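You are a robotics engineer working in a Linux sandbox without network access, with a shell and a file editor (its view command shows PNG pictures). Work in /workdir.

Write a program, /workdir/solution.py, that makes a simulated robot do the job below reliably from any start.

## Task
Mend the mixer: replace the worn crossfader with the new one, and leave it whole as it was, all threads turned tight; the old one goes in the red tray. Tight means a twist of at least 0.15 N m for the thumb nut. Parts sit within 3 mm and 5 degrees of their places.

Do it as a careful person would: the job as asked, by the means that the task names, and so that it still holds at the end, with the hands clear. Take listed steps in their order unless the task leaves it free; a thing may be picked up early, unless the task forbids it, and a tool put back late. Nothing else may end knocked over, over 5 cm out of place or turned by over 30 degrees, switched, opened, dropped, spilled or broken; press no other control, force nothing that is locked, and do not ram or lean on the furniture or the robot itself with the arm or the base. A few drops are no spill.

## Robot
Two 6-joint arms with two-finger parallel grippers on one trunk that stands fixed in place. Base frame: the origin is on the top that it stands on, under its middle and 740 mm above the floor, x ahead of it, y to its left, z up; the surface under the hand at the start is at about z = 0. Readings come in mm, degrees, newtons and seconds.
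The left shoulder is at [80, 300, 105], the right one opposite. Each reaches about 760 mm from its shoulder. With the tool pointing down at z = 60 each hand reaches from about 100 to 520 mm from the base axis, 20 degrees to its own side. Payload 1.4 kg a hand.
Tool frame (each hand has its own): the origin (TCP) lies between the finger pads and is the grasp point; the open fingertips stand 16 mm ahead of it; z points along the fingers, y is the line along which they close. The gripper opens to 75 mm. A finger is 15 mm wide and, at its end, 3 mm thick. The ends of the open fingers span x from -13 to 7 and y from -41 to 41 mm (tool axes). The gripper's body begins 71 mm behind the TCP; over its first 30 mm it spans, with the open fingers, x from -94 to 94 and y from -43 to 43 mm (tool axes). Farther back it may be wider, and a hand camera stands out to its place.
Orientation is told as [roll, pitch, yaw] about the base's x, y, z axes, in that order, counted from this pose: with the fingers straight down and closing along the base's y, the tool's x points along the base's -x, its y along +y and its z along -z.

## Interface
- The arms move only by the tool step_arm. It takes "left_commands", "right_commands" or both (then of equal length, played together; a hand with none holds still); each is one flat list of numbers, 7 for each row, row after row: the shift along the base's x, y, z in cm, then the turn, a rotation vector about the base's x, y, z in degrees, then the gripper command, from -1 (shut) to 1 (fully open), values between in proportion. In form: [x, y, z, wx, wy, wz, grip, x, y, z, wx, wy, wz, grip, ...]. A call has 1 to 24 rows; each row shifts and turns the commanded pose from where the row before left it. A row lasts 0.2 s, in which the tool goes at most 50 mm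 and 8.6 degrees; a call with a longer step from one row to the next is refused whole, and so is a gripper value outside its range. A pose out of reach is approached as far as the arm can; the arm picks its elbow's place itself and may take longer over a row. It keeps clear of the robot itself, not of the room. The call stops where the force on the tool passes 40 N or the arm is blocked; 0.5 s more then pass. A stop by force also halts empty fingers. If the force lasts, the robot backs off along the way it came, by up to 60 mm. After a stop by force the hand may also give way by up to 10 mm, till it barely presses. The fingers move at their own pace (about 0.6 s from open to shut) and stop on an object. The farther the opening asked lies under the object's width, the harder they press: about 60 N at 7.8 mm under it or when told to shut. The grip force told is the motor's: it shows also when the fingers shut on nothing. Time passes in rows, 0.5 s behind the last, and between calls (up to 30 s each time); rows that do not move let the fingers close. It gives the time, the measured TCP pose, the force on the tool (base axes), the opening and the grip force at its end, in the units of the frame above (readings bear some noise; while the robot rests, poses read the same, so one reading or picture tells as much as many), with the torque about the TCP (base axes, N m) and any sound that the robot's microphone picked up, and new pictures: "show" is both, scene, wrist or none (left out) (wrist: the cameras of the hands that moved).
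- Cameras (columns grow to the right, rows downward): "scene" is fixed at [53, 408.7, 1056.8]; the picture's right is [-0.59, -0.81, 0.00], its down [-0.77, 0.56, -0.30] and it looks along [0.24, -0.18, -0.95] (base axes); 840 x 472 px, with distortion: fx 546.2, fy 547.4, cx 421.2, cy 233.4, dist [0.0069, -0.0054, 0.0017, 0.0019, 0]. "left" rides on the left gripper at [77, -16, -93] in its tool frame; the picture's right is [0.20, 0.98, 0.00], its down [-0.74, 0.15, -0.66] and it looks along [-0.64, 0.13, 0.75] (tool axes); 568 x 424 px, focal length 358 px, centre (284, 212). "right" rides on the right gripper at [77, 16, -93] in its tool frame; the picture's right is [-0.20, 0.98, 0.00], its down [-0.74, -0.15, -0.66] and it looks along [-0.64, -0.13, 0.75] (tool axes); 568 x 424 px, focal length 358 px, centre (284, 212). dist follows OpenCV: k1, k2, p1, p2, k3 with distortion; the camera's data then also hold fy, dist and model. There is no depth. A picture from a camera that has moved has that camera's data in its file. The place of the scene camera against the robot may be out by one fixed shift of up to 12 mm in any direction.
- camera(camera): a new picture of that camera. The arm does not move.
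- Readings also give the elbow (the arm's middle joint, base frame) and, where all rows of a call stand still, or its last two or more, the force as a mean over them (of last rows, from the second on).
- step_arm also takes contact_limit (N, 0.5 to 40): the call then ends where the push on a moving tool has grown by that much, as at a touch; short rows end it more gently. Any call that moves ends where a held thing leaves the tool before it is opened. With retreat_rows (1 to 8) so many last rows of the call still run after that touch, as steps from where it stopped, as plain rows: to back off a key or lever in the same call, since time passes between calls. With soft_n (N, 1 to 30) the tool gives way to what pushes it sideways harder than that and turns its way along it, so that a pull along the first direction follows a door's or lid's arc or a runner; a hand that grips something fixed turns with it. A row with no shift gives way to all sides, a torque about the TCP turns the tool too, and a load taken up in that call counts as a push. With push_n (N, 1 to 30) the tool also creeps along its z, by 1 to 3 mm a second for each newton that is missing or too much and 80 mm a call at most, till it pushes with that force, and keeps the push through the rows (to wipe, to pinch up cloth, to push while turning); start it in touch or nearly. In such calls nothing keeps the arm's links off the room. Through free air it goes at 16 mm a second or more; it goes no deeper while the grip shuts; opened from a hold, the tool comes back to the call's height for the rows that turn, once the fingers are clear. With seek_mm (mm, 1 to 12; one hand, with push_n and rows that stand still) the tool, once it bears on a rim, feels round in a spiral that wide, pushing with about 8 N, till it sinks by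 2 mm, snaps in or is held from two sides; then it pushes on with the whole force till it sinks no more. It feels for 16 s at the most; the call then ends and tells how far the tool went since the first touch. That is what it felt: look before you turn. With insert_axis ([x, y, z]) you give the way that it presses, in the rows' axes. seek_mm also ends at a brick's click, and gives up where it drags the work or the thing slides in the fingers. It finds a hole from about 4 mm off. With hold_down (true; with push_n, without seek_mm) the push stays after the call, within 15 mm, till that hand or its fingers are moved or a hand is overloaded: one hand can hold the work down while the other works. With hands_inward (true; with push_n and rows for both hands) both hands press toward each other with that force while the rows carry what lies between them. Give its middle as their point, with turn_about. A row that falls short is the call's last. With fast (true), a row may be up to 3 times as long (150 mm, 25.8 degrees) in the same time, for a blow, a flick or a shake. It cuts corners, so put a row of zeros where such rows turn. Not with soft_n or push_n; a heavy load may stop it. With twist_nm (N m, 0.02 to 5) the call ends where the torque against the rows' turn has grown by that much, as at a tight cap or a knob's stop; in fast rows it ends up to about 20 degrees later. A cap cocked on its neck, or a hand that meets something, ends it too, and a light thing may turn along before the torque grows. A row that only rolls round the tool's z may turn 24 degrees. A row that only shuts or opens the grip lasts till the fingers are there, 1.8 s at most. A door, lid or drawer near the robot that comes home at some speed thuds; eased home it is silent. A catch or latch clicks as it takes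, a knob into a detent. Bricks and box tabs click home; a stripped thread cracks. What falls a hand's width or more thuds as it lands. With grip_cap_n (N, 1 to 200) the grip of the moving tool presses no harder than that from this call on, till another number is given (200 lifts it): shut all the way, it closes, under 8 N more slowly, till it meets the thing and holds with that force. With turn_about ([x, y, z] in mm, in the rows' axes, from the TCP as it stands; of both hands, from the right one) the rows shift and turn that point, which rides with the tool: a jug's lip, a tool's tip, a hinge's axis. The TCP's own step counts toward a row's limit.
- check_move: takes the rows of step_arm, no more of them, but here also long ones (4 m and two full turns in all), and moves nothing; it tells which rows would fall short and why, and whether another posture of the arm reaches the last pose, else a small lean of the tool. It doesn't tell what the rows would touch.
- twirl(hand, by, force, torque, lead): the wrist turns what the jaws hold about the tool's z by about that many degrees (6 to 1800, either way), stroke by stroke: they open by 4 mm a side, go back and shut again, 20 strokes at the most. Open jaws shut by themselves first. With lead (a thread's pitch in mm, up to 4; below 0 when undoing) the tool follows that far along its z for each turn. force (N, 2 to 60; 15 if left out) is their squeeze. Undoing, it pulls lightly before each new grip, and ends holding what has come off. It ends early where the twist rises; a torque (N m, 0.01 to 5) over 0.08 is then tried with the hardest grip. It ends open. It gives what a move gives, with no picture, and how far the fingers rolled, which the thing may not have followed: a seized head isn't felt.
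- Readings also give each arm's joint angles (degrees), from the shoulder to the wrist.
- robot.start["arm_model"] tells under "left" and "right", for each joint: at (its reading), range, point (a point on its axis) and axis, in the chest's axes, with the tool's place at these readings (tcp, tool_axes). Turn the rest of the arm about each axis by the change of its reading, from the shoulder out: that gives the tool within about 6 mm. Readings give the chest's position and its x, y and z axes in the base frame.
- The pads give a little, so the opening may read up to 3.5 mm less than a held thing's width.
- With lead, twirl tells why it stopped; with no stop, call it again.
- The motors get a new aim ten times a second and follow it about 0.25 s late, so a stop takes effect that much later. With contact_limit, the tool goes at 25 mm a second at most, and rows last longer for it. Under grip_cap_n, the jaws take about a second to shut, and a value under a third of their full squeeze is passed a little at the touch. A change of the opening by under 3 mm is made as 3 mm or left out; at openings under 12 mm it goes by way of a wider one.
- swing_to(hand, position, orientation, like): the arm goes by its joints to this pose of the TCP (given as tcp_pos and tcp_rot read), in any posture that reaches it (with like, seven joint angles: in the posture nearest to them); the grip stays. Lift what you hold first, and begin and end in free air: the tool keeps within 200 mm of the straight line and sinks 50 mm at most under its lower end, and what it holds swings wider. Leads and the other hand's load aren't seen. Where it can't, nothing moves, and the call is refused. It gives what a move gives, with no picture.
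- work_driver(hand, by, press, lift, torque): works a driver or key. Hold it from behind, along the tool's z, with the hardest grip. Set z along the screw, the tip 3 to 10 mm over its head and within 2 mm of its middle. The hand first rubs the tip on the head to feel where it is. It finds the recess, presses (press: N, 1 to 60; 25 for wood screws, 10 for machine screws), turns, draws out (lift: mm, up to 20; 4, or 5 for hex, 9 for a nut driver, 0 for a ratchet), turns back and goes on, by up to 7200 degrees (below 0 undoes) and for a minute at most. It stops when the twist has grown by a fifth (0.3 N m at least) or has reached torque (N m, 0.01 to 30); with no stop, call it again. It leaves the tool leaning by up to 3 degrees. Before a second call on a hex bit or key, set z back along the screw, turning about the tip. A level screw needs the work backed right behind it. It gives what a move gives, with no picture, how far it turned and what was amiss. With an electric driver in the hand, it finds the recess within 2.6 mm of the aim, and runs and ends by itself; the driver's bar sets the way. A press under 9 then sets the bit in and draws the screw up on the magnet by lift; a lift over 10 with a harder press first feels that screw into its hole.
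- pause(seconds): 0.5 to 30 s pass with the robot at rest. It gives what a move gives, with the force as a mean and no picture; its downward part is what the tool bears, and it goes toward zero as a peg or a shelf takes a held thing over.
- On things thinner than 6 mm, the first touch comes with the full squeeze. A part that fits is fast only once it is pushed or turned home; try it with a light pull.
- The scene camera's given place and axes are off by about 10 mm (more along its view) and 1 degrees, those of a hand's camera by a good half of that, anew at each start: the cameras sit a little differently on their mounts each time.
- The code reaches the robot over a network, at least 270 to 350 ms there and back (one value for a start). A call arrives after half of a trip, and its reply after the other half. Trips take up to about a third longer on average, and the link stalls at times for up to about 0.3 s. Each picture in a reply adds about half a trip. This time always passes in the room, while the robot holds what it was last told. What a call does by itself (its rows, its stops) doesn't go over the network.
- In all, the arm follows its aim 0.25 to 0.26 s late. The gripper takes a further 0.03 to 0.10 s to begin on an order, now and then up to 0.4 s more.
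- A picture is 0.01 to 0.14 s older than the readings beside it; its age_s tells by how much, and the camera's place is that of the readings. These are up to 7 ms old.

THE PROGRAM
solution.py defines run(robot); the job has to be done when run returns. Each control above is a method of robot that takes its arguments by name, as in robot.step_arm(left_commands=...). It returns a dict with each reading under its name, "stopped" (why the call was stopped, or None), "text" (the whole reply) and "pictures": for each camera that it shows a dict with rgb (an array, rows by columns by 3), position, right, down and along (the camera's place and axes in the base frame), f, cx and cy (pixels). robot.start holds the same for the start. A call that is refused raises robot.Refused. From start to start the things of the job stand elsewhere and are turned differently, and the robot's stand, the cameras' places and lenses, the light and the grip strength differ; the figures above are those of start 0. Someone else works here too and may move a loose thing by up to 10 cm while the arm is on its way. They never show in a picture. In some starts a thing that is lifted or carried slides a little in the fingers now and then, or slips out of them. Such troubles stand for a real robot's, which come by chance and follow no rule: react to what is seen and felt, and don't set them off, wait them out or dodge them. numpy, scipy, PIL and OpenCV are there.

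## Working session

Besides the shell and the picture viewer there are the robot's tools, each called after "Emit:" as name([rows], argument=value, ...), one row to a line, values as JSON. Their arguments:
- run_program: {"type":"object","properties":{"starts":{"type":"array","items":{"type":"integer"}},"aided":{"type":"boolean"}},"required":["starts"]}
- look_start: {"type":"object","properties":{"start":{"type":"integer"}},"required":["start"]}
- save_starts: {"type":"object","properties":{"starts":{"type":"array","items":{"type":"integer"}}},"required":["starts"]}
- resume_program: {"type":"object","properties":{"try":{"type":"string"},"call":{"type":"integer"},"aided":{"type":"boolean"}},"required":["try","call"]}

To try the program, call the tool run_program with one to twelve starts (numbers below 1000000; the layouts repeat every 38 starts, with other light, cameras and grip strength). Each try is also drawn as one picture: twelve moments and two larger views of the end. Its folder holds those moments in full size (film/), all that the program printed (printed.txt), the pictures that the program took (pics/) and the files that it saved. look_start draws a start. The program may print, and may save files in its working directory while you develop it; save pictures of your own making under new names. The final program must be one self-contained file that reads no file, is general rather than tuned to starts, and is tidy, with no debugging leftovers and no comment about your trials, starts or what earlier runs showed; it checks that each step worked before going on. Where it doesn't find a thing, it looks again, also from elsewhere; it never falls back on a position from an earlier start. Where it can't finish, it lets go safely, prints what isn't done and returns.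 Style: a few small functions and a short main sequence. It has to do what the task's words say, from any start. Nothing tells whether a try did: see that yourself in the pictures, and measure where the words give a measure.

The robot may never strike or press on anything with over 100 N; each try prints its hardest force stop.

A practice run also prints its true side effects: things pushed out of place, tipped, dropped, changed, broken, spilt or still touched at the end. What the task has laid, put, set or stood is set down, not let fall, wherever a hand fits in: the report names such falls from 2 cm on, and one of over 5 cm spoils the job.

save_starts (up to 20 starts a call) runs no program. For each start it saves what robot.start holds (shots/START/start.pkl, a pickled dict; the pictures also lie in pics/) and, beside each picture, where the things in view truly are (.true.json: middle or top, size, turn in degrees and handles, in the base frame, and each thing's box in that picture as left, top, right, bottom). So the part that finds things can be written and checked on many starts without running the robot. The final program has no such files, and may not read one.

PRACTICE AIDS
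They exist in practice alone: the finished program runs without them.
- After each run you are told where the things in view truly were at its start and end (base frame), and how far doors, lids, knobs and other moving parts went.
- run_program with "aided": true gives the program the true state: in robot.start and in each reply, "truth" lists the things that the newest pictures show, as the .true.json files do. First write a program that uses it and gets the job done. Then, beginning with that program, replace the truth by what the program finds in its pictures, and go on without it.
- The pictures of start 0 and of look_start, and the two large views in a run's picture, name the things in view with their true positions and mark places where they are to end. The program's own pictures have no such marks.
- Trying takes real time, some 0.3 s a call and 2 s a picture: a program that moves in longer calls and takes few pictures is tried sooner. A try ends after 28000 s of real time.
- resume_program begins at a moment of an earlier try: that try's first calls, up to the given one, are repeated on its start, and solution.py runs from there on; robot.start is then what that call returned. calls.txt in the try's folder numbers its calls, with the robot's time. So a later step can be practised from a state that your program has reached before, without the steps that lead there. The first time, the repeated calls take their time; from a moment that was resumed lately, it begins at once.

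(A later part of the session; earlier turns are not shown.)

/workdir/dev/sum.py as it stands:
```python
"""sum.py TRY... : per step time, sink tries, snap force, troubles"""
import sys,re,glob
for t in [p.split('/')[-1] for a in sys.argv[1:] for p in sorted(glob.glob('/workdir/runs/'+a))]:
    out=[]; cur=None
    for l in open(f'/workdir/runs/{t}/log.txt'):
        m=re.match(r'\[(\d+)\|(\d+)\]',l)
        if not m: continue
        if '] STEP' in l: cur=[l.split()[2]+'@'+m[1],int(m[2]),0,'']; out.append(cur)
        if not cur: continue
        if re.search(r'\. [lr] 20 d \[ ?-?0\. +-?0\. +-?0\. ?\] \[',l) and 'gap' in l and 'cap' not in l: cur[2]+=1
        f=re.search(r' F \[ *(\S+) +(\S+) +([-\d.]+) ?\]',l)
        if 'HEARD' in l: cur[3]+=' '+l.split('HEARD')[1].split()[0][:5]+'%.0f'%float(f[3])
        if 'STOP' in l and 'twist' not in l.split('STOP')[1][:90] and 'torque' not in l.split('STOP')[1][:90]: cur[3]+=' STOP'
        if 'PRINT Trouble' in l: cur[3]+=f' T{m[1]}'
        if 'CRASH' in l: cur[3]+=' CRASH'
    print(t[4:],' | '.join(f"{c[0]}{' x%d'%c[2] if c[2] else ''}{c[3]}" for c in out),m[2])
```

Emit:
run_program(starts=[304,306,308,310,313,317,321,331,334,335])

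```text
start 304: the program ran to its end; ended at 2152 s after 789 calls; force stops 0; side effects: none; picture: runs/048_start304/film.png
truly, at the start (base frame, mm): scratch mixer middle [370.0, 19.0, 38.0], turned -159.0 degrees; face plate middle [343.0, 90.0, 69.0], turned -159.0 degrees; new crossfader middle [262.0, 275.0, 10.0], turned 133.0 degrees; thumb nut middle [407.0, 163.0, 69.0], turned -159.0 degrees; black fader cap middle [390.0, 68.0, 72.0], turned -159.0 degrees; thumb nut middle [247.0, 104.0, 69.0], turned -159.0 degrees; black fader cap middle [323.0, 42.0, 72.0], turned -159.0 degrees; red fader cap middle [332.0, 120.0, 72.0], turned -159.0 degrees; scrap tray top [396.0, 368.0, 4.0], turned -51.0 degrees; cable tie tub middle [460.0, -346.0, 56.0], turned -135.0 degrees; red tray middle [396.0, 368.0, 13.0], turned -51.0 degrees; jack packet middle [368.0, -424.0, 20.0], turned -128.0 degrees; contact cleaner tin middle [283.0, -509.0, 70.0], turned -135.0 degrees; leaflet middle [716.0, 250.0, 133.0], turned -120.0 degrees
truly, at the end (base frame, mm): scratch mixer middle [370.0, 19.0, 38.0], turned -159.0 degrees; face plate middle [343.0, 90.0, 69.0], turned -159.0 degrees; new crossfader middle [332.0, 119.0, 54.0], turned 21.0 degrees; thumb nut middle [406.0, 163.0, 69.0], turned -54.0 degrees; black fader cap middle [390.0, 67.0, 72.0], turned -159.0 degrees; black fader cap middle [323.0, 42.0, 72.0], turned -160.0 degrees; red fader cap middle [332.0, 119.0, 72.0], turned -160.0 degrees; worn crossfader middle [393.0, 373.0, 23.0], turned 130.0 degrees; scrap tray top [396.0, 368.0, 4.0], turned -51.0 degrees; contact cleaner tin middle [283.0, -509.0, 70.0], turned -135.0 degrees; jack packet middle [368.0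, -424.0, 20.0], turned -128.0 degrees; red tray middle [396.0, 368.0, 13.0], turned -51.0 degrees; cable tie tub middle [460.0, -346.0, 56.0], turned -135.0 degrees
[789] The mixer is mended.

start 306: the program ran to its end; ended at 2001 s after 782 calls; force stops 0; side effects: none; picture: runs/048_start306/film.png
truly, at the start (base frame, mm): scratch mixer middle [330.0, 68.0, 38.0], turned -135.0 degrees; face plate middle [277.0, 121.0, 69.0], turned -135.0 degrees; new crossfader middle [100.0, 58.0, 10.0], turned -4.0 degrees; thumb nut middle [304.0, 214.0, 69.0], turned -135.0 degrees; black fader cap middle [328.0, 120.0, 72.0], turned -135.0 degrees; thumb nut middle [183.0, 94.0, 69.0], turned -135.0 degrees; black fader cap middle [277.0, 69.0, 72.0], turned -135.0 degrees; red fader cap middle [254.0, 144.0, 72.0], turned -135.0 degrees; worn crossfader middle [254.0, 144.0, 54.0], turned -135.0 degrees; scrap tray top [402.0, 316.0, 4.0], turned -101.0 degrees; red tray middle [402.0, 316.0, 13.0], turned -101.0 degrees; cable tie tub middle [354.0, -382.0, 56.0], turned -135.0 degrees; jack packet middle [262.0, -460.0, 20.0], turned -128.0 degrees; leaflet middle [774.0, 220.0, 133.0], turned -126.0 degrees; contact cleaner tin middle [177.0, -544.0, 70.0], turned -135.0 degrees
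truly, at the end (base frame, mm): scratch mixer middle [328.0, 68.0, 38.0], turned -134.0 degrees; face plate middle [274.0, 120.0, 69.0], turned -134.0 degrees; new crossfader middle [251.0, 143.0, 54.0], turned 46.0 degrees; thumb nut middle [300.0, 214.0, 69.0], turned -51.0 degrees; black fader cap middle [326.0, 120.0, 72.0], turned -134.0 degrees; thumb nut middle [181.0, 92.0, 69.0], turned 119.0 degrees; black fader cap middle [276.0, 69.0, 72.0], turned -133.0 degrees; red fader cap middle [251.0, 143.0, 72.0], turned -135.0 degrees; worn crossfader middle [401.0, 316.0, 23.0], turned -86.0 degrees; scrap tray top [402.0, 316.0, 4.0], turned -101.0 degrees; cable tie tub middle [354.0, -382.0, 56.0], turned -135.0 degrees; jack packet middle [262.0, -460.0, 20.0], turned -128.0 degrees; contact cleaner tin middle [177.0, -544.0, 70.0], turned -135.0 degrees; red tray middle [402.0, 316.0, 13.0], turned -101.0 degrees
[782] The mixer is mended.

start 308: the program ran to its end; ended at 1951 s after 700 calls; force stops 0; side effects: none; picture: runs/048_start308/film.png
truly, at the start (base frame, mm): scratch mixer middle [287.0, 165.0, 38.0], turned -146.0 degrees; face plate middle [245.0, 227.0, 69.0], turned -146.0 degrees; new crossfader middle [143.0, -74.0, 10.0], turned 29.0 degrees; thumb nut middle [289.0, 314.0, 69.0], turned -146.0 degrees; black fader cap middle [296.0, 217.0, 72.0], turned -146.0 degrees; thumb nut middle [148.0, 219.0, 69.0], turned -146.0 degrees; black fader cap middle [236.0, 176.0, 72.0], turned -146.0 degrees; red fader cap middle [227.0, 254.0, 72.0], turned -146.0 degrees; scrap tray top [415.0, 384.0, 4.0], turned -115.0 degrees; cable tie tub middle [389.0, -346.0, 56.0], turned -135.0 degrees; red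 tray middle [415.0, 384.0, 13.0], turned -115.0 degrees; jack packet middle [297.0, -424.0, 20.0], turned -128.0 degrees; leaflet middle [712.0, 278.0, 133.0], turned -125.0 degrees; contact cleaner tin middle [212.0, -509.0, 70.0], turned -135.0 degrees
truly, at the end (base frame, mm): scratch mixer middle [287.0, 165.0, 38.0], turned -146.0 degrees; face plate middle [244.0, 227.0, 69.0], turned -146.0 degrees; new crossfader middle [227.0, 254.0, 54.0], turned -146.0 degrees; thumb nut middle [289.0, 314.0, 69.0], turned -47.0 degrees; black fader cap middle [296.0, 217.0, 72.0], turned -146.0 degrees; thumb nut middle [149.0, 219.0, 69.0], turned -57.0 degrees; black fader cap middle [236.0, 176.0, 72.0], turned -146.0 degrees; red fader cap middle [227.0, 254.0, 72.0], turned -146.0 degrees; worn crossfader middle [417.0, 386.0, 23.0], turned -100.0 degrees; scrap tray top [415.0, 384.0, 4.0], turned -115.0 degrees; jack packet middle [297.0, -424.0, 20.0], turned -128.0 degrees; contact cleaner tin middle [212.0, -509.0, 70.0], turned -135.0 degrees; cable tie tub middle [389.0, -346.0, 56.0], turned -135.0 degrees; red tray middle [415.0, 384.0, 13.0], turned -115.0 degrees
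[700] The mixer is mended.

start 310: the program ran to its end; ended at 2084 s after 782 calls; force stops 0; side effects: none; picture: runs/048_start310/film.png
truly, at the start (base frame, mm): scratch mixer middle [371.0, 144.0, 38.0], turned -125.0 degrees; face plate middle [310.0, 187.0, 69.0], turned -125.0 degrees; new crossfader middle [152.0, 56.0, 10.0], turned 112.0 degrees; thumb nut middle [320.0, 283.0, 69.0], turned -125.0 degrees; black fader cap middle [361.0, 195.0, 72.0], turned -125.0 degrees; thumb nut middle [222.0, 144.0, 69.0], turned -125.0 degrees; black fader cap middle [319.0, 136.0, 72.0], turned -125.0 degrees; red fader cap middle [283.0, 205.0, 72.0], turned -125.0 degrees; scrap tray top [469.0, 425.0, 4.0], turned -125.0 degrees; cable tie tub middle [460.0, -346.0, 56.0], turned -135.0 degrees; jack packet middle [368.0, -424.0, 20.0], turned -128.0 degrees; red tray middle [469.0, 425.0, 13.0], turned -125.0 degrees; leaflet middle [807.0, 269.0, 133.0], turned -146.0 degrees
truly, at the end (base frame, mm): scratch mixer middle [371.0, 144.0, 38.0], turned -125.0 degrees; face plate middle [309.0, 186.0, 69.0], turned -125.0 degrees; new crossfader middle [283.0, 205.0, 54.0], turned 55.0 degrees; thumb nut middle [320.0, 283.0, 69.0], turned -51.0 degrees; black fader cap middle [361.0, 195.0, 72.0], turned -124.0 degrees; thumb nut middle [222.0, 144.0, 69.0], turned -20.0 degrees; black fader cap middle [319.0, 136.0, 72.0], turned -124.0 degrees; red fader cap middle [283.0, 205.0, 72.0], turned -125.0 degrees; worn crossfader middle [467.0, 426.0, 23.0], turned 85.0 degrees; scrap tray top [469.0, 425.0, 4.0], turned -125.0 degrees; contact cleaner tin middle [283.0, -509.0, 70.0], turned -135.0 degrees; jack packet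 middle [368.0, -424.0, 20.0], turned -128.0 degrees; cable tie tub middle [460.0, -346.0, 56.0], turned -135.0 degrees; red tray middle [469.0, 425.0, 13.0], turned -125.0 degrees
[397] Trouble: stopped in row 14 (left hand): the held thing left the tool; the commanded pose is now the measured o
[782] The mixer is mended.

start 313: the program ran to its end; ended at 2399 s after 872 calls; force stops 1, the hardest at 40 N; side effects: none; picture: runs/048_start313/film.png
truly, at the start (base frame, mm): scratch mixer middle [291.0, 126.0, 38.0], turned -138.0 degrees; face plate middle [241.0, 182.0, 69.0], turned -138.0 degrees; new crossfader middle [149.0, -31.0, 10.0], turned 84.0 degrees; thumb nut middle [274.0, 274.0, 69.0], turned -138.0 degrees; black fader cap middle [293.0, 178.0, 72.0], turned -138.0 degrees; thumb nut middle [147.0, 161.0, 69.0], turned -138.0 degrees; black fader cap middle [239.0, 130.0, 72.0], turned -138.0 degrees; red fader cap middle [220.0, 206.0, 72.0], turned -138.0 degrees; worn crossfader middle [220.0, 206.0, 54.0], turned -138.0 degrees; scrap tray top [470.0, 304.0, 4.0], turned -150.0 degrees; red tray middle [470.0, 304.0, 13.0], turned -150.0 degrees; cable tie tub middle [389.0, -417.0, 56.0], turned -135.0 degrees; jack packet middle [297.0, -495.0, 20.0], turned -128.0 degrees; contact cleaner tin middle [212.0, -580.0, 70.0], turned -135.0 degrees; leaflet middle [737.0, 242.0, 133.0], turned -144.0 degrees
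truly, at the end (base frame, mm): scratch mixer middle [291.0, 126.0, 38.0], turned -139.0 degrees; face plate middle [241.0, 182.0, 69.0], turned -139.0 degrees; new crossfader middle [221.0, 206.0, 54.0], turned -139.0 degrees; thumb nut middle [274.0, 274.0, 69.0], turned -158.0 degrees; black fader cap middle [293.0, 178.0, 72.0], turned -138.0 degrees; black fader cap middle [239.0, 131.0, 72.0], turned 41.0 degrees; red fader cap middle [221.0, 206.0, 72.0], turned -139.0 degrees; worn crossfader middle [471.0, 305.0, 23.0], turned -150.0 degrees; scrap tray top [470.0, 304.0, 4.0], turned -150.0 degrees; cable tie tub middle [389.0, -417.0, 56.0], turned -135.0 degrees; jack packet middle [297.0, -495.0, 20.0], turned -128.0 degrees; contact cleaner tin middle [212.0, -580.0, 70.0], turned -135.0 degrees; red tray middle [470.0, 304.0, 13.0], turned -150.0 degrees
[205] Trouble: stopped in row 6 (left hand): the held thing left the tool; the commanded pose is now the measured on
[445] Trouble: the left nut is never where it was.
[813] Trouble: stopped in row 1 (left hand): the force on the tool passed its limit at 40 N (the readings are from a
[872] The mixer is mended.

start 317: the program ran to its end; ended at 2169 s after 778 calls; force stops 0; side effects: none; picture: runs/048_start317/film.png
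truly, at the start (base frame, mm): scratch mixer middle [399.0, 97.0, 38.0], turned -156.0 degrees; face plate middle [368.0, 165.0, 69.0], turned -156.0 degrees; new crossfader middle [172.0, -50.0, 10.0], turned 177.0 degrees; thumb nut middle [427.0, 243.0, 69.0], turned -156.0 degrees; black fader cap middle [416.0, 146.0, 72.0], turned -156.0 degrees; thumb nut middle [272.0, 174.0, 69.0], turned -156.0 degrees; black fader cap middle [350.0, 117.0, 72.0], turned -156.0 degrees; red fader cap middle [355.0, 195.0, 72.0], turned -156.0 degrees; worn crossfader middle [355.0, 195.0, 54.0], turned -156.0 degrees; scrap tray top [204.0, 406.0, 4.0], turned 78.0 degrees; cable tie tub middle [389.0, -276.0, 56.0], turned -135.0 degrees; jack packet middle [297.0, -354.0, 20.0], turned -128.0 degrees; red tray middle [204.0, 406.0, 13.0], turned 78.0 degrees; contact cleaner tin middle [212.0, -438.0, 70.0], turned -135.0 degrees; leaflet middle [815.0, 283.0, 133.0], turned -124.0 degrees
truly, at the end (base frame, mm): scratch mixer middle [398.0, 97.0, 38.0], turned -156.0 degrees; face plate middle [368.0, 166.0, 69.0], turned -156.0 degrees; new crossfader middle [355.0, 195.0, 54.0], turned 24.0 degrees; thumb nut middle [427.0, 243.0, 69.0], turned -153.0 degrees; black fader cap middle [416.0, 146.0, 72.0], turned -157.0 degrees; thumb nut middle [271.0, 174.0, 69.0], turned -102.0 degrees; black fader cap middle [350.0, 117.0, 72.0], turned -156.0 degrees; red fader cap middle [355.0, 195.0, 72.0], turned -155.0 degrees; worn crossfader middle [202.0, 406.0, 23.0], turned -72.0 degrees; scrap tray top [204.0, 406.0, 4.0], turned 78.0 degrees; contact cleaner tin middle [212.0, -438.0, 70.0], turned -135.0 degrees; jack packet middle [297.0, -354.0, 20.0],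 turned -128.0 degrees; red tray middle [204.0, 406.0, 13.0], turned 78.0 degrees; cable tie tub middle [389.0, -276.0, 56.0], turned -135.0 degrees
[436] Trouble: the left nut is not where it was.
[778] The mixer is mended.

start 321: the program ran to its end; ended at 2050 s after 740 calls; force stops 0; side effects: none; picture: runs/048_start321/film.png
truly, at the start (base frame, mm): scratch mixer middle [317.0, 154.0, 38.0], turned -133.0 degrees; face plate middle [263.0, 205.0, 69.0], turned -133.0 degrees; new crossfader middle [262.0, -56.0, 10.0], turned -76.0 degrees; thumb nut middle [287.0, 299.0, 69.0], turned -133.0 degrees; black fader cap middle [314.0, 206.0, 72.0], turned -133.0 degrees; thumb nut middle [170.0, 176.0, 69.0], turned -133.0 degrees; black fader cap middle [265.0, 154.0, 72.0], turned -133.0 degrees; red fader cap middle [239.0, 227.0, 72.0], turned -133.0 degrees; worn crossfader middle [239.0, 227.0, 54.0], turned -133.0 degrees; scrap tray top [443.0, 351.0, 4.0], turned -132.0 degrees; cable tie tub middle [460.0, -346.0, 56.0], turned -135.0 degrees; red tray middle [443.0, 351.0, 13.0], turned -132.0 degrees; jack packet middle [368.0, -424.0, 20.0], turned -128.0 degrees; contact cleaner tin middle [283.0, -509.0, 70.0], turned -135.0 degrees; leaflet middle [824.0, 323.0, 133.0], turned -130.0 degrees
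truly, at the end (base frame, mm): scratch mixer middle [317.0, 154.0, 38.0], turned -133.0 degrees; face plate middle [261.0, 205.0, 69.0], turned -133.0 degrees; new crossfader middle [239.0, 227.0, 54.0], turned -133.0 degrees; thumb nut middle [286.0, 299.0, 69.0], turned -28.0 degrees; black fader cap middle [314.0, 206.0, 72.0], turned -134.0 degrees; thumb nut middle [170.0, 175.0, 69.0], turned -93.0 degrees; black fader cap middle [265.0, 153.0, 72.0], turned 48.0 degrees; red fader cap middle [239.0, 227.0, 72.0], turned -133.0 degrees; worn crossfader middle [444.0, 353.0, 23.0], turned -132.0 degrees; scrap tray top [443.0, 351.0, 4.0], turned -132.0 degrees; contact cleaner tin middle [283.0, -509.0, 70.0], turned -135.0 degrees; jack packet middle [368.0, -424.0, 20.0], turned -128.0 degrees; cable tie tub middle [460.0, -346.0, 56.0], turned -135.0 degrees; red tray middle [443.0, 351.0, 13.0], turned -132.0 degrees
[378] Trouble: the face plate does not lie flat.
[740] The mixer is mended.

start 331: the program ran to its end; ended at 1943 s after 724 calls; force stops 0; side effects: none; picture: runs/048_start331/film.png
truly, at the start (base frame, mm): scratch mixer middle [337.0, 211.0, 38.0], turned -129.0 degrees; face plate middle [278.0, 257.0, 69.0], turned -129.0 degrees; new crossfader middle [170.0, 83.0, 10.0], turned -79.0 degrees; thumb nut middle [294.0, 353.0, 69.0], turned -129.0 degrees; black fader cap middle [329.0, 262.0, 72.0], turned -129.0 degrees; thumb nut middle [188.0, 220.0, 69.0], turned -129.0 degrees; black fader cap middle [284.0, 206.0, 72.0], turned -129.0 degrees; red fader cap middle [253.0, 277.0, 72.0], turned -129.0 degrees; worn crossfader middle [253.0, 277.0, 54.0], turned -129.0 degrees; scrap tray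 top [594.0, 388.0, 4.0], turned -165.0 degrees; cable tie tub middle [460.0, -346.0, 56.0], turned -135.0 degrees; jack packet middle [368.0, -424.0, 20.0], turned -128.0 degrees; red tray middle [594.0, 388.0, 13.0], turned -165.0 degrees; contact cleaner tin middle [283.0, -509.0, 70.0], turned -135.0 degrees; leaflet middle [752.0, 146.0, 133.0], turned -119.0 degrees
truly, at the end (base frame, mm): scratch mixer middle [338.0, 211.0, 38.0], turned -129.0 degrees; face plate middle [279.0, 258.0, 69.0], turned -129.0 degrees; new crossfader middle [254.0, 278.0, 54.0], turned 51.0 degrees; thumb nut middle [296.0, 354.0, 69.0], turned -60.0 degrees; black fader cap middle [331.0, 263.0, 72.0], turned -129.0 degrees; thumb nut middle [189.0, 222.0, 69.0], turned 164.0 degrees; black fader cap middle [285.0, 207.0, 72.0], turned -129.0 degrees; red fader cap middle [254.0, 278.0, 72.0], turned -129.0 degrees; worn crossfader middle [599.0, 390.0, 23.0], turned -165.0 degrees; scrap tray top [594.0, 388.0, 4.0], turned -165.0 degrees; contact cleaner tin middle [283.0, -509.0, 70.0], turned -135.0 degrees; jack packet middle [368.0, -424.0, 20.0], turned -128.0 degrees; cable tie tub middle [460.0, -346.0, 56.0], turned -135.0 degrees; red tray middle [594.0, 388.0, 13.0], turned -165.0 degrees
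[724] The mixer is mended.

start 334: the program ran to its end; ended at 2059 s after 749 calls; force stops 0; side effects: none; picture: runs/048_start334/film.png
truly, at the start (base frame, mm): scratch mixer middle [331.0, 62.0, 38.0], turned -128.0 degrees; face plate middle [272.0, 107.0, 69.0], turned -128.0 degrees; new crossfader middle [211.0, 313.0, 10.0], turned -35.0 degrees; thumb nut middle [286.0, 203.0, 69.0], turned -128.0 degrees; thumb nut middle [183.0, 69.0, 69.0], turned -128.0 degrees; black fader cap middle [279.0, 56.0, 72.0], turned -128.0 degrees; red fader cap middle [246.0, 127.0, 72.0], turned -128.0 degrees; worn crossfader middle [246.0, 127.0, 54.0], turned -128.0 degrees; scrap tray top [381.0, 368.0, 4.0], turned -60.0 degrees; red tray middle [381.0, 368.0, 13.0], turned -60.0 degrees; cable tie tub middle [389.0, -346.0, 56.0], turned -135.0 degrees; jack packet middle [297.0, -424.0, 20.0], turned -128.0 degrees; leaflet middle [718.0, 232.0, 133.0], turned -129.0 degrees; contact cleaner tin middle [212.0, -509.0, 70.0], turned -135.0 degrees
truly, at the end (base frame, mm): scratch mixer middle [323.0, 65.0, 38.0], turned -127.0 degrees; face plate middle [263.0, 110.0, 69.0], turned -127.0 degrees; new crossfader middle [238.0, 129.0, 54.0], turned -127.0 degrees; thumb nut middle [277.0, 206.0, 69.0], turned -44.0 degrees; black fader cap middle [314.0, 116.0, 72.0], turned -127.0 degrees; black fader cap middle [271.0, 59.0, 72.0], turned -127.0 degrees; worn crossfader middle [382.0, 368.0, 23.0], turned -61.0 degrees; scrap tray top [381.0, 368.0, 4.0], turned -60.0 degrees; jack packet middle [297.0, -424.0, 20.0], turned -128.0 degrees; contact cleaner tin middle [212.0, -509.0, 70.0], turned -135.0 degrees; cable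 tie tub middle [389.0, -346.0, 56.0], turned -135.0 degrees; red tray middle [381.0, 368.0, 13.0], turned -60.0 degrees
[749] The mixer is mended.

start 335: the program ran to its end; ended at 2584 s after 1436 calls; force stops 0; side effects: none; picture: runs/048_start335/film.png
truly, at the start (base frame, mm): scratch mixer middle [240.0, 23.0, 38.0], turned 172.0 degrees; face plate middle [249.0, 97.0, 69.0], turned 172.0 degrees; new crossfader middle [25.0, -137.0, 10.0], turned 107.0 degrees; thumb nut middle [340.0, 133.0, 69.0], turned 172.0 degrees; black fader cap middle [280.0, 56.0, 72.0], turned 172.0 degrees; thumb nut middle [171.0, 155.0, 69.0], turned 172.0 degrees; black fader cap middle [209.0, 65.0, 72.0], turned 172.0 degrees; red fader cap middle [254.0, 129.0, 72.0], turned 172.0 degrees; scrap tray top [482.0, 111.0, 4.0], turned -162.0 degrees; red tray middle [482.0, 111.0, 13.0], turned -162.0 degrees; leaflet middle [611.0, -208.0, 133.0], turned 166.0 degrees
truly, at the end (base frame, mm): scratch mixer middle [240.0, 23.0, 38.0], turned 172.0 degrees; face plate middle [251.0, 97.0, 69.0], turned 172.0 degrees; thumb nut middle [341.0, 132.0, 69.0], turned -82.0 degrees; black fader cap middle [281.0, 56.0, 72.0], turned 172.0 degrees; thumb nut middle [173.0, 156.0, 69.0], turned -104.0 degrees; black fader cap middle [210.0, 66.0, 72.0], turned 171.0 degrees; red fader cap middle [255.0, 129.0, 72.0], turned 173.0 degrees; worn crossfader middle [485.0, 113.0, 23.0], turned 48.0 degrees; scrap tray top [482.0, 111.0, 4.0], turned -162.0 degrees; cable tie tub middle [-70.0, -420.0, 56.0], turned 180.0 degrees; red tray middle [482.0, 111.0, 13.0], turned -162.0 degrees
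[448] Trouble: a pose is out of reach.
[1436] The mixer is mended.
```

```bash
cd /workdir && ls && ls runs | tail -15 && du -sh runs && cat build.sh
```

```text
build.sh
dev
log.txt
pics
runs
shots
solution.py
src
start0
tmp
047_start274
047_start288
047_start290
047_start291
047_start303
048_start304
048_start306
048_start308
048_start310
048_start313
048_start317
048_start321
048_start331
048_start334
048_start335
4.8G	runs
cd /workdir; cat src/*.py > solution.py
[ -n "$1" ] && printf '\n\n_CFG = %s\n' "$(python3 -c "import json;print(repr(json.load(open('tmp/cfg.json'))))")" >> solution.py
for t in "$@"; do cat dev/$t.py >> solution.py; done
```

```bash
cd /workdir && python3 dev/sum.py 'runs/048*' | cut -c1-220; cat dev/lg.sh
```

```text
#!/bin/sh
# lg.sh TRY from to [grep pattern]
awk -F'[][|]' -v a=$2 -v b=$3 '$2>=a && $2<=b' runs/$1/log.txt | grep -v '    check ' | grep -E "${4:-.}" | sed -e 's/  */ /g; s/\[ /[/g; s/ \]/]/g; s/|[0-9]*\] \./]/; s/{"side.*//; s/; the commanded.*//; s/.grip_cap_n.: /cap/' | cut -c1-${W:-190}
```

```bash
cd /workdir && cat dev/sum.py | head -30; python3 dev/sum.py '048*' | cut -c1-200; ls runs; ls runs/048_start313
```

```text
"""sum.py TRY... : per step time, sink tries, snap force, troubles"""
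import sys,re,glob
for t in [p.split('/')[-1] for a in sys.argv[1:] for p in sorted(glob.glob('/workdir/runs/'+a))]:
    out=[]; cur=None
    for l in open(f'/workdir/runs/{t}/log.txt'):
        m=re.match(r'\[(\d+)\|(\d+)\]',l)
        if not m: continue
        if '] STEP' in l: cur=[l.split()[2]+'@'+m[1],int(m[2]),0,'']; out.append(cur)
        if not cur: continue
        if re.search(r'\. [lr] 20 d \[ ?-?0\. +-?0\. +-?0\. ?\] \[',l) and 'gap' in l and 'cap' not in l: cur[2]+=1
        f=re.search(r' F \[ *(\S+) +(\S+) +([-\d.]+) ?\]',l)
        if 'HEARD' in l: cur[3]+=' '+l.split('HEARD')[1].split()[0][:5]+'%.0f'%float(f[3])
        if 'STOP' in l and 'twist' not in l.split('STOP')[1][:90] and 'torque' not in l.split('STOP')[1][:90]: cur[3]+=' STOP'
        if 'PRINT Trouble' in l: cur[3]+=f' T{m[1]}'
        if 'CRASH' in l: cur[3]+=' CRASH'
    print(t[4:],' | '.join(f"{c[0]}{' x%d'%c[2] if c[2] else ''}{c[3]}" for c in out),m[2])
start304 0@27 | 1@84 pop1 | 2@114 pop-1 | 3@146 pop0 | 4@176 | 5@240 | 6@303 | 7@332 pop-2 | 8@357 x1 snap22 | 9@396 x1 | 10@429 x2 | 11@521 x1 | 12@610 x1 snap23 | 13@671 x1 snap27 | 14@729 x1 snap21
start306 0@26 | 1@147 pop-2 | 2@176 pop-1 | 3@205 pop0 | 4@232 | 5@296 | 6@363 | 7@393 pop-1 | 8@416 x1 snap12 | 9@445 x1 | 10@479 x1 | 11@565 x1 | 12@653 x1 snap25 | 13@698 x1 snap14 | 14@738 x1 snap
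start308 0@26 | 1@81 pop1 | 2@108 pop1 | 3@133 pop-2 | 4@158 | 5@220 | 6@283 | 7@312 pop-0 | 8@335 x1 snap27 | 9@371 x1 | 10@405 x1 | 11@490 x1 | 12@579 x1 snap16 | 13@619 x1 snap21 | 14@659 x1 snap18
start310 0@26 | 1@78 pop-0 | 2@106 pop-1 | 3@135 pop-1 | 4@162 | 5@224 | 6@288 | 7@316 pop-2 | 8@342 x1 snap23 | 9@376 x1 STOP T397 | 10@462 x1 | 11@546 x1 | 12@633 x1 snap24 | 13@690 x1 snap26 | 14@7
start313 0@27 | 1@77 pop-2 | 2@103 pop-1 | 3@129 pop-1 | 4@155 STOP T205 | 5@211 | 6@274 | 7@302 pop-2 | 8@325 x1 snap22 | 9@360 x1 STOP T378 | 10@412 x1 T445 T476 | 11@566 x1 | 12@654 x1 snap20 | 13@
start317 0@26 | 1@80 pop-2 | 2@109 pop-2 | 3@137 pop1 | 4@166 | 5@231 | 6@295 | 7@325 pop-2 | 8@355 x1 snap9 | 9@387 x1 | 10@420 x3 T436 | 11@553 x1 | 12@641 x1 snap10 | 13@681 x1 snap16 | 14@724 x2 s
start321 0@26 | 1@52 pop-2 | 2@79 pop-2 | 3@104 pop1 | 4@132 | 5@195 | 6@259 | 7@287 pop-2 | 8@312 x1 snap16 | 9@344 x2 T378 | 10@445 x1 | 11@534 x1 | 12@622 x1 snap15 | 13@660 x1 snap14 | 14@700 x1 s
start331 0@26 | 1@91 pop-1 | 2@121 pop-1 | 3@149 pop2 | 4@177 | 5@239 | 6@304 | 7@333 pop0 | 8@356 x1 snap20 | 9@388 x1 | 10@419 x1 | 11@505 x1 | 12@595 x1 snap24 | 13@638 x1 snap22 | 14@681 x1 snap26
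start334 0@26 | 1@102 pop1 | 2@134 pop-1 | 3@161 pop-1 | 4@190 | 5@252 | 6@317 | 7@347 pop-1 | 8@376 x1 snap15 | 9@407 x1 | 10@438 x1 | 11@525 x1 | 12@613 x1 snap23 | 13@659 x1 snap16 | 14@702 x1 snap
start335 0@27 T448 T672 T689 T715 | 1@783 pop-1 | 2@812 pop-1 | 3@839 pop-1 | 4@866 | 5@928 | 6@991 | 7@1020 pop0 | 8@1045 x1 snap16 | 9@1080 x1 | 10@1114 x2 | 11@1208 x2 | 12@1300 x1 snap21 | 13@1342
018_start0
018_start1
018_start12
018_start19
018_start21
018_start22
018_start24
018_start25
018_start31
018_start32
018_start37
018_start8
038_start55
038_start56
038_start58
038_start61
038_start64
038_start65
038_start66
038_start67
038_start68
038_start71
038_start72
038_start73
040_start10
040_start25
040_start32
040_start36
040_start37
040_start56
040_start58
040_start61
040_start64
040_start67
040_start7
040_start8
041_start101
041_start102
041_start105
041_start107
041_start108
041_start112
041_start83
041_start86
041_start94
041_start96
041_start97
041_start99
042_start10
042_start25
042_start32
042_start36
042_start37
042_start56
042_start58
042_start61
042_start64
042_start67
042_start7
042_start8
046_start205
046_start206
046_start209
046_start212
046_start215
046_start222
046_start250
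046_start253
046_start259
047_start212
047_start215
047_start222
047_start259
047_start274
047_start288
047_start290
047_start291
047_start303
048_start304
048_start306
048_start308
048_start310
048_start313
048_start317
048_start321
048_start331
048_start334
048_start335
calls.txt
ck00.pkl
ck01.pkl
ck02.pkl
ck03.pkl
ck04.pkl
ck05.pkl
ck06.pkl
ck07.pkl
ck08.pkl
ck09.pkl
ck10.pkl
ck11.pkl
ck12.pkl
ck13.pkl
ck14.pkl
film
film.png
finds
fits
log.txt
pics
printed.txt
solution.py
```

```bash
cd /workdir && for t in 313 317 321 335 310 334; do echo == $t; grep -h 'PRINT' runs/048_start$t/log.txt | cut -c1-170; done; W=170 sh dev/lg.sh 048_start313 412 480 | head -90
```

```text
== 313
[205|578] PRINT Trouble: stopped in row 6 (left hand): the held thing left the tool; the commanded pose is now the measured one.
[378|1063] PRINT Trouble: stopped in row 6 (left hand): the held thing left the tool; the commanded pose is now the measured one.
[445|1246] PRINT Trouble: the left nut is never where it was.
[476|1352] PRINT Trouble: the left nut is never where it was.
[813|2292] PRINT Trouble: stopped in row 1 (left hand): the force on the tool passed its limit at 40 N (the readings are from after the stop); the commanded pose is now t
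[872|2399] PRINT The mixer is mended.
== 317
[436|1184] PRINT Trouble: the left nut is not where it was.
[778|2169] PRINT The mixer is mended.
== 321
[378|1042] PRINT Trouble: the face plate does not lie flat.
[740|2050] PRINT The mixer is mended.
== 335
[448|289] PRINT Trouble: a pose is out of reach.
[672|408] PRINT Trouble: a pose is out of reach.
[689|456] PRINT Trouble: a pose is out of reach.
[715|505] PRINT Trouble: a pose is out of reach.
[1436|2584] PRINT The mixer is mended.
== 310
[397|1066] PRINT Trouble: stopped in row 14 (left hand): the held thing left the tool; the commanded pose is now the measured one.
[782|2084] PRINT The mixer is mended.
== 334
[749|2059] PRINT The mixer is mended.
[412] l 6 d [0.5 -0.2 50.] [0. 0. 0.] -> [312.9 236.2 125.6] [-0.7 0. -50.] gap 29.6 F [-0.6 0.5 -1.4] Tz 0.0 PIC 
[412|1146] track face plate True q=0.87 moved [0.4 0. 0.3 0.2 0.3 -0.1] miss [-72.2 -53.9 -69.6]
[412|1146] STEP 10 screw_on left nut 
[416|1146] plan left nut w23.4 lean10 to [275.8 272.4 59.1] roll -30->-59
[418] l 24 d [-60.7 114.2 -0.4] [-0.7 9.8 92.7] -> [253.6 349.6 127.3] [-1.7 8.1 42.7] gap 41.6 F [1. -0.4 -0.8] Tz -0.02 
[419] l 17 d [-10.3 13.8 -46.1] [-0.4 2.1 16.8] -> [241.9 362.6 81.4] [-0.1 9.8 60.] gap 41.6 F [-1. -0.8 0.6] Tz -0.03 PIC 
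[419|1160] find left nut LOST 1 None
[421] l 21 d [-68.1 -24.3 68.8] [6.7 -7.8 -41.1] -> [174.7 339.3 150.8] [-0.2 0. 19.] gap 74.8 F [-0.3 -0.1 0.4] Tz 0.02 PIC 
[421|1173] find left nut LOST 1 (array([241.5, 361.4, -5.]), -150, np.float64(1.0))
[421|1173] locate left nut at [241.5 361.4 -5.] up [0. -0. 1.] hd -150 truth []
[423|1173] plan left nut w23.4 lean10 to [272.3 272.9 58.8] roll -53->-59
[425] l 24 d [67. 24.3 -74.] [-8.9 6.2 70.9] -> [241.5 362.8 75.7] [0.4 9.6 90.2] gap 41.6 F [0.3 0.9 0.] Tz 0.0 
[426] l 2 d [-0.2 0. 0.] [0. 0.2 0.1] -> [241.5 362.8 75.7] [0.4 9.6 90.1] gap 41.6 F [-0.2 -0.3 0.2] Tz 0.01 PIC 
[426|1184] find left nut LOST 1 None
[428] l 24 d [-67.5 -24.7 73.9] [8.7 -6.6 -71.2] -> [174.2 339.3 150.1] [-0.1 0. 18.7] gap 74.8 F [-0.9 0. 0.2] Tz -0.02 
[429] l 2 d [-0.3 0. 0.2] [0.1 0.2 0.1] -> [174.1 339.4 150.1] [-0.1 0. 18.7] gap 74.8 F [0.3 0.2 -0.1] Tz -0.02 PIC 
[429|1197] find left nut LOST 1 (array([242.1, 361.4, -5.5]), -149, np.float64(1.0))
[429|1197] locate left nut at [242.1 361.4 -5.5] up [0. -0. 1.] hd -149 truth []
[431|1197] plan left nut w23.4 lean10 to [272.3 272.8 58.8] roll -54->-59
[433] l 24 d [68.6 24.6 -73.6] [-9. 6.3 71.6] -> [241.8 363.3 76.2] [0.5 9.8 90.8] gap 41.6 F [-0.1 -1. -0.5] Tz 0.0 
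[434] l 2 d [-0.2 0. 0.] [0. 0.2 0.] -> [241.8 363.3 76.2] [0.5 9.8 90.8] gap 41.6 F [-0.2 -0.5 -0.8] Tz -0.02 PIC 
[434|1208] find left nut LOST 1 None
[436] l 24 d [-67.9 -25.1 73.3] [8.9 -6.8 -71.9] -> [173.8 339.2 150.3] [-0.2 0. 18.5] gap 74.8 F [0.1 -0.3 -0.4] Tz -0.01 
[437] l 2 d [-0.3 0.1 0.2] [0.1 0.1 0.1] -> [173.9 338.8 150.3] [-0.2 0. 18.4] gap 74.8 F [0.6 0.8 -0.4] Tz -0.01 PIC 
[437|1222] find left nut LOST 1 (array([242.3, 361.3, -6.2]), -149, np.float64(1.0))
[437|1222] locate left nut at [242.3 361.3 -6.2] up [0. -0. 1.] hd -149 truth []
[439|1222] plan left nut w23.4 lean10 to [272.3 272.5 59.] roll -54->-59
[441] l 24 d [69. 25.2 -74.4] [-9.1 6.3 72.1] -> [242.3 363.8 75.9] [0. 10. 90.9] gap 41.6 F [1.1 0.1 -0.1] Tz 0.02 
[442] l 2 d [-0.2 0. 0.] [0.1 0.2 0.1] -> [242.3 363.5 75.9] [0.1 10. 90.9] gap 41.6 F [0.9 0.3 -0.8] Tz -0.02 PIC 
[442|1233] find left nut LOST 1 None
[444] l 24 d [-68.4 -25.2 74.] [9.2 -6.2 -72.1] -> [174.5 337.7 150.4] [0.1 0. 18.6] gap 74.8 F [0.6 0. 0.4] Tz 0.0 
[445] l 2 d [-0.2 0. 0.2] [0.1 0.1 0.1] -> [174.5 337.7 150.4] [0.1 0. 18.6] gap 74.8 F [0.9 -0.1 0.4] Tz -0.01 PIC 
[445|1246] find left nut LOST 1 (array([241.9, 361.3, -5.5]), -149, np.float64(1.0))
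[445|1246] locate left nut at [241.9 361.3 -5.5] up [0. -0. 1.] hd -149 truth []
[445|1246] PRINT Trouble: the left nut is never where it was.
[446] l 1 d [0. 0. 0.] [0. 0. 0.] -> [174.5 337.7 150.4] [0.1 0. 18.6] gap 74.8 F [-0.4 0.2 0.1] Tz 0.02 
[448] l 2 d [0. 0. 0.] [0. 0. 0.] -> [174.5 337.7 150.4] [0.1 0. 18.6] gap 74.8 F [0.6 -0.2 0.2] Tz 0.0 PIC 
[450] l 15 d [-0.8 0.6 -0.4] [-0.1 -0. 0.] -> [173.1 338.9 149.7] [0.1 0. 18.6] gap 74.8 F [-0.6 0.3 -0.4] Tz -0.04 PIC 
[450|1255] find left nut LOST 1 (array([242.1, 361. , -5.6]), -149, np.float64(1.0))
[450|1255] locate left nut at [242.1 361. -5.6] up [0. -0. 1.] hd -149 truth []
[454|1255] plan left nut w23.4 lean10 to [272.2 272.1 58.8] roll -31->-59
[456] l 22 d [70.4 24.5 -73.5] [-6.6 8. 42.7] -> [242.5 363.1 75.8] [0.4 10.1 61.6] gap 41.6 F [-1. -0.5 -0.7] Tz -0.03 PIC 
[456|1266] find left nut LOST 1 None
[458] l 22 d [-68.8 -25.2 74.2] [6.6 -8.2 -42.8] -> [174.9 338.3 150.4] [0. -0.3 18.6] gap 74.8 F [0.8 0.9 -0.5] Tz 0.01 PIC 
[458|1279] find left nut LOST 1 (array([241.6, 361.1, -4.9]), -148, np.float64(1.0))
[458|1279] locate left nut at [241.6 361.1 -4.9] up [0. -0. 1.] hd -148 truth []
[460|1279] plan left nut w23.4 lean10 to [272.3 272.5 58.8] roll -31->-59
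[462] l 22 d [68.1 25. -73.5] [-6.7 8.4 43.] -> [242.5 363.1 76.2] [0.3 10.1 61.6] gap 41.6 F [0.8 -0.3 0.2] Tz -0.02 PIC 
[462|1288] find left nut LOST 1 None
[464] l 22 d [-69. -25. 73.8] [6.6 -8.3 -42.9] -> [173.7 338.4 149.9] [-0.1 0.1 18.8] gap 74.8 F [0.4 0.3 -0.3] Tz 0.0 PIC 
[464|1302] find left nut LOST 1 (array([242. , 362. , -5.9]), -148, np.float64(1.0))
[464|1302] locate left nut at [242. 362. -5.9] up [0. -0. 1.] hd -148 truth []
[466|1302] plan left nut w23.4 lean10 to [272.5 273.4 58.9] roll -31->-59
[468] l 22 d [70.1 26. -73.9] [-6.5 8. 43.1] -> [244.4 363.9 76.9] [0.2 9.5 62.1] gap 41.6 F [0.5 0.5 0.8] Tz -0.01 PIC 
[468|1313] find left nut LOST 1 None
[470] l 22 d [-70.6 -25.2 73.3] [6.3 -7.7 -43.2] -> [173. 339.2 149.4] [0. 0.4 18.8] gap 74.8 F [-0.4 -0.2 0.] Tz 0.02 PIC 
[470|1328] find left nut LOST 1 (array([241.9, 361. , -5.4]), -148, np.float64(1.0))
[470|1328] locate left nut at [241.9 361. -5.4] up [0. -0. 1.] hd -148 truth []
[472|1328] plan left nut w23.4 lean10 to [272.2 272.4 59.1] roll -32->-59
[474] l 22 d [70.6 24.2 -73.] [-6.4 7.7 43.3] -> [243.9 363.2 77.2] [0.2 10. 62.] gap 41.6 F [0.8 -0.2 0.2] Tz -0.02 PIC 
[474|1338] find left nut LOST 1 None
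[476] l 22 d [-70. -25. 72.5] [6.7 -8. -43.3] -> [174.1 338.3 149.4] [0. -0.2 18.6] gap 74.8 F [0.3 0. 0.] Tz 0.03 PIC 
[476|1352] find left nut LOST 1 (array([242.5, 361.7, -5.7]), -148, np.float64(1.0))
[476|1352] locate left nut at [242.5 361.7 -5.7] up [0. -0. 1.] hd -148 truth []
[476|1352] PRINT Trouble: the left nut is never where it was.
[477] l 1 d [0. 0. 0.] [0. 0. 0.] -> [174.1 338.3 149.4] [0. -0.2 18.6] gap 74.8 F [0.9 -0.3 0.9] Tz -0.02 
[479] l 2 d [0. 0. 0.] [0. 0. 0.] -> [174.1 338.3 149.3] [0. -0.2 18.6] gap 74.8 F [0.6 0.5 0.9] Tz 0.01 PIC 
```

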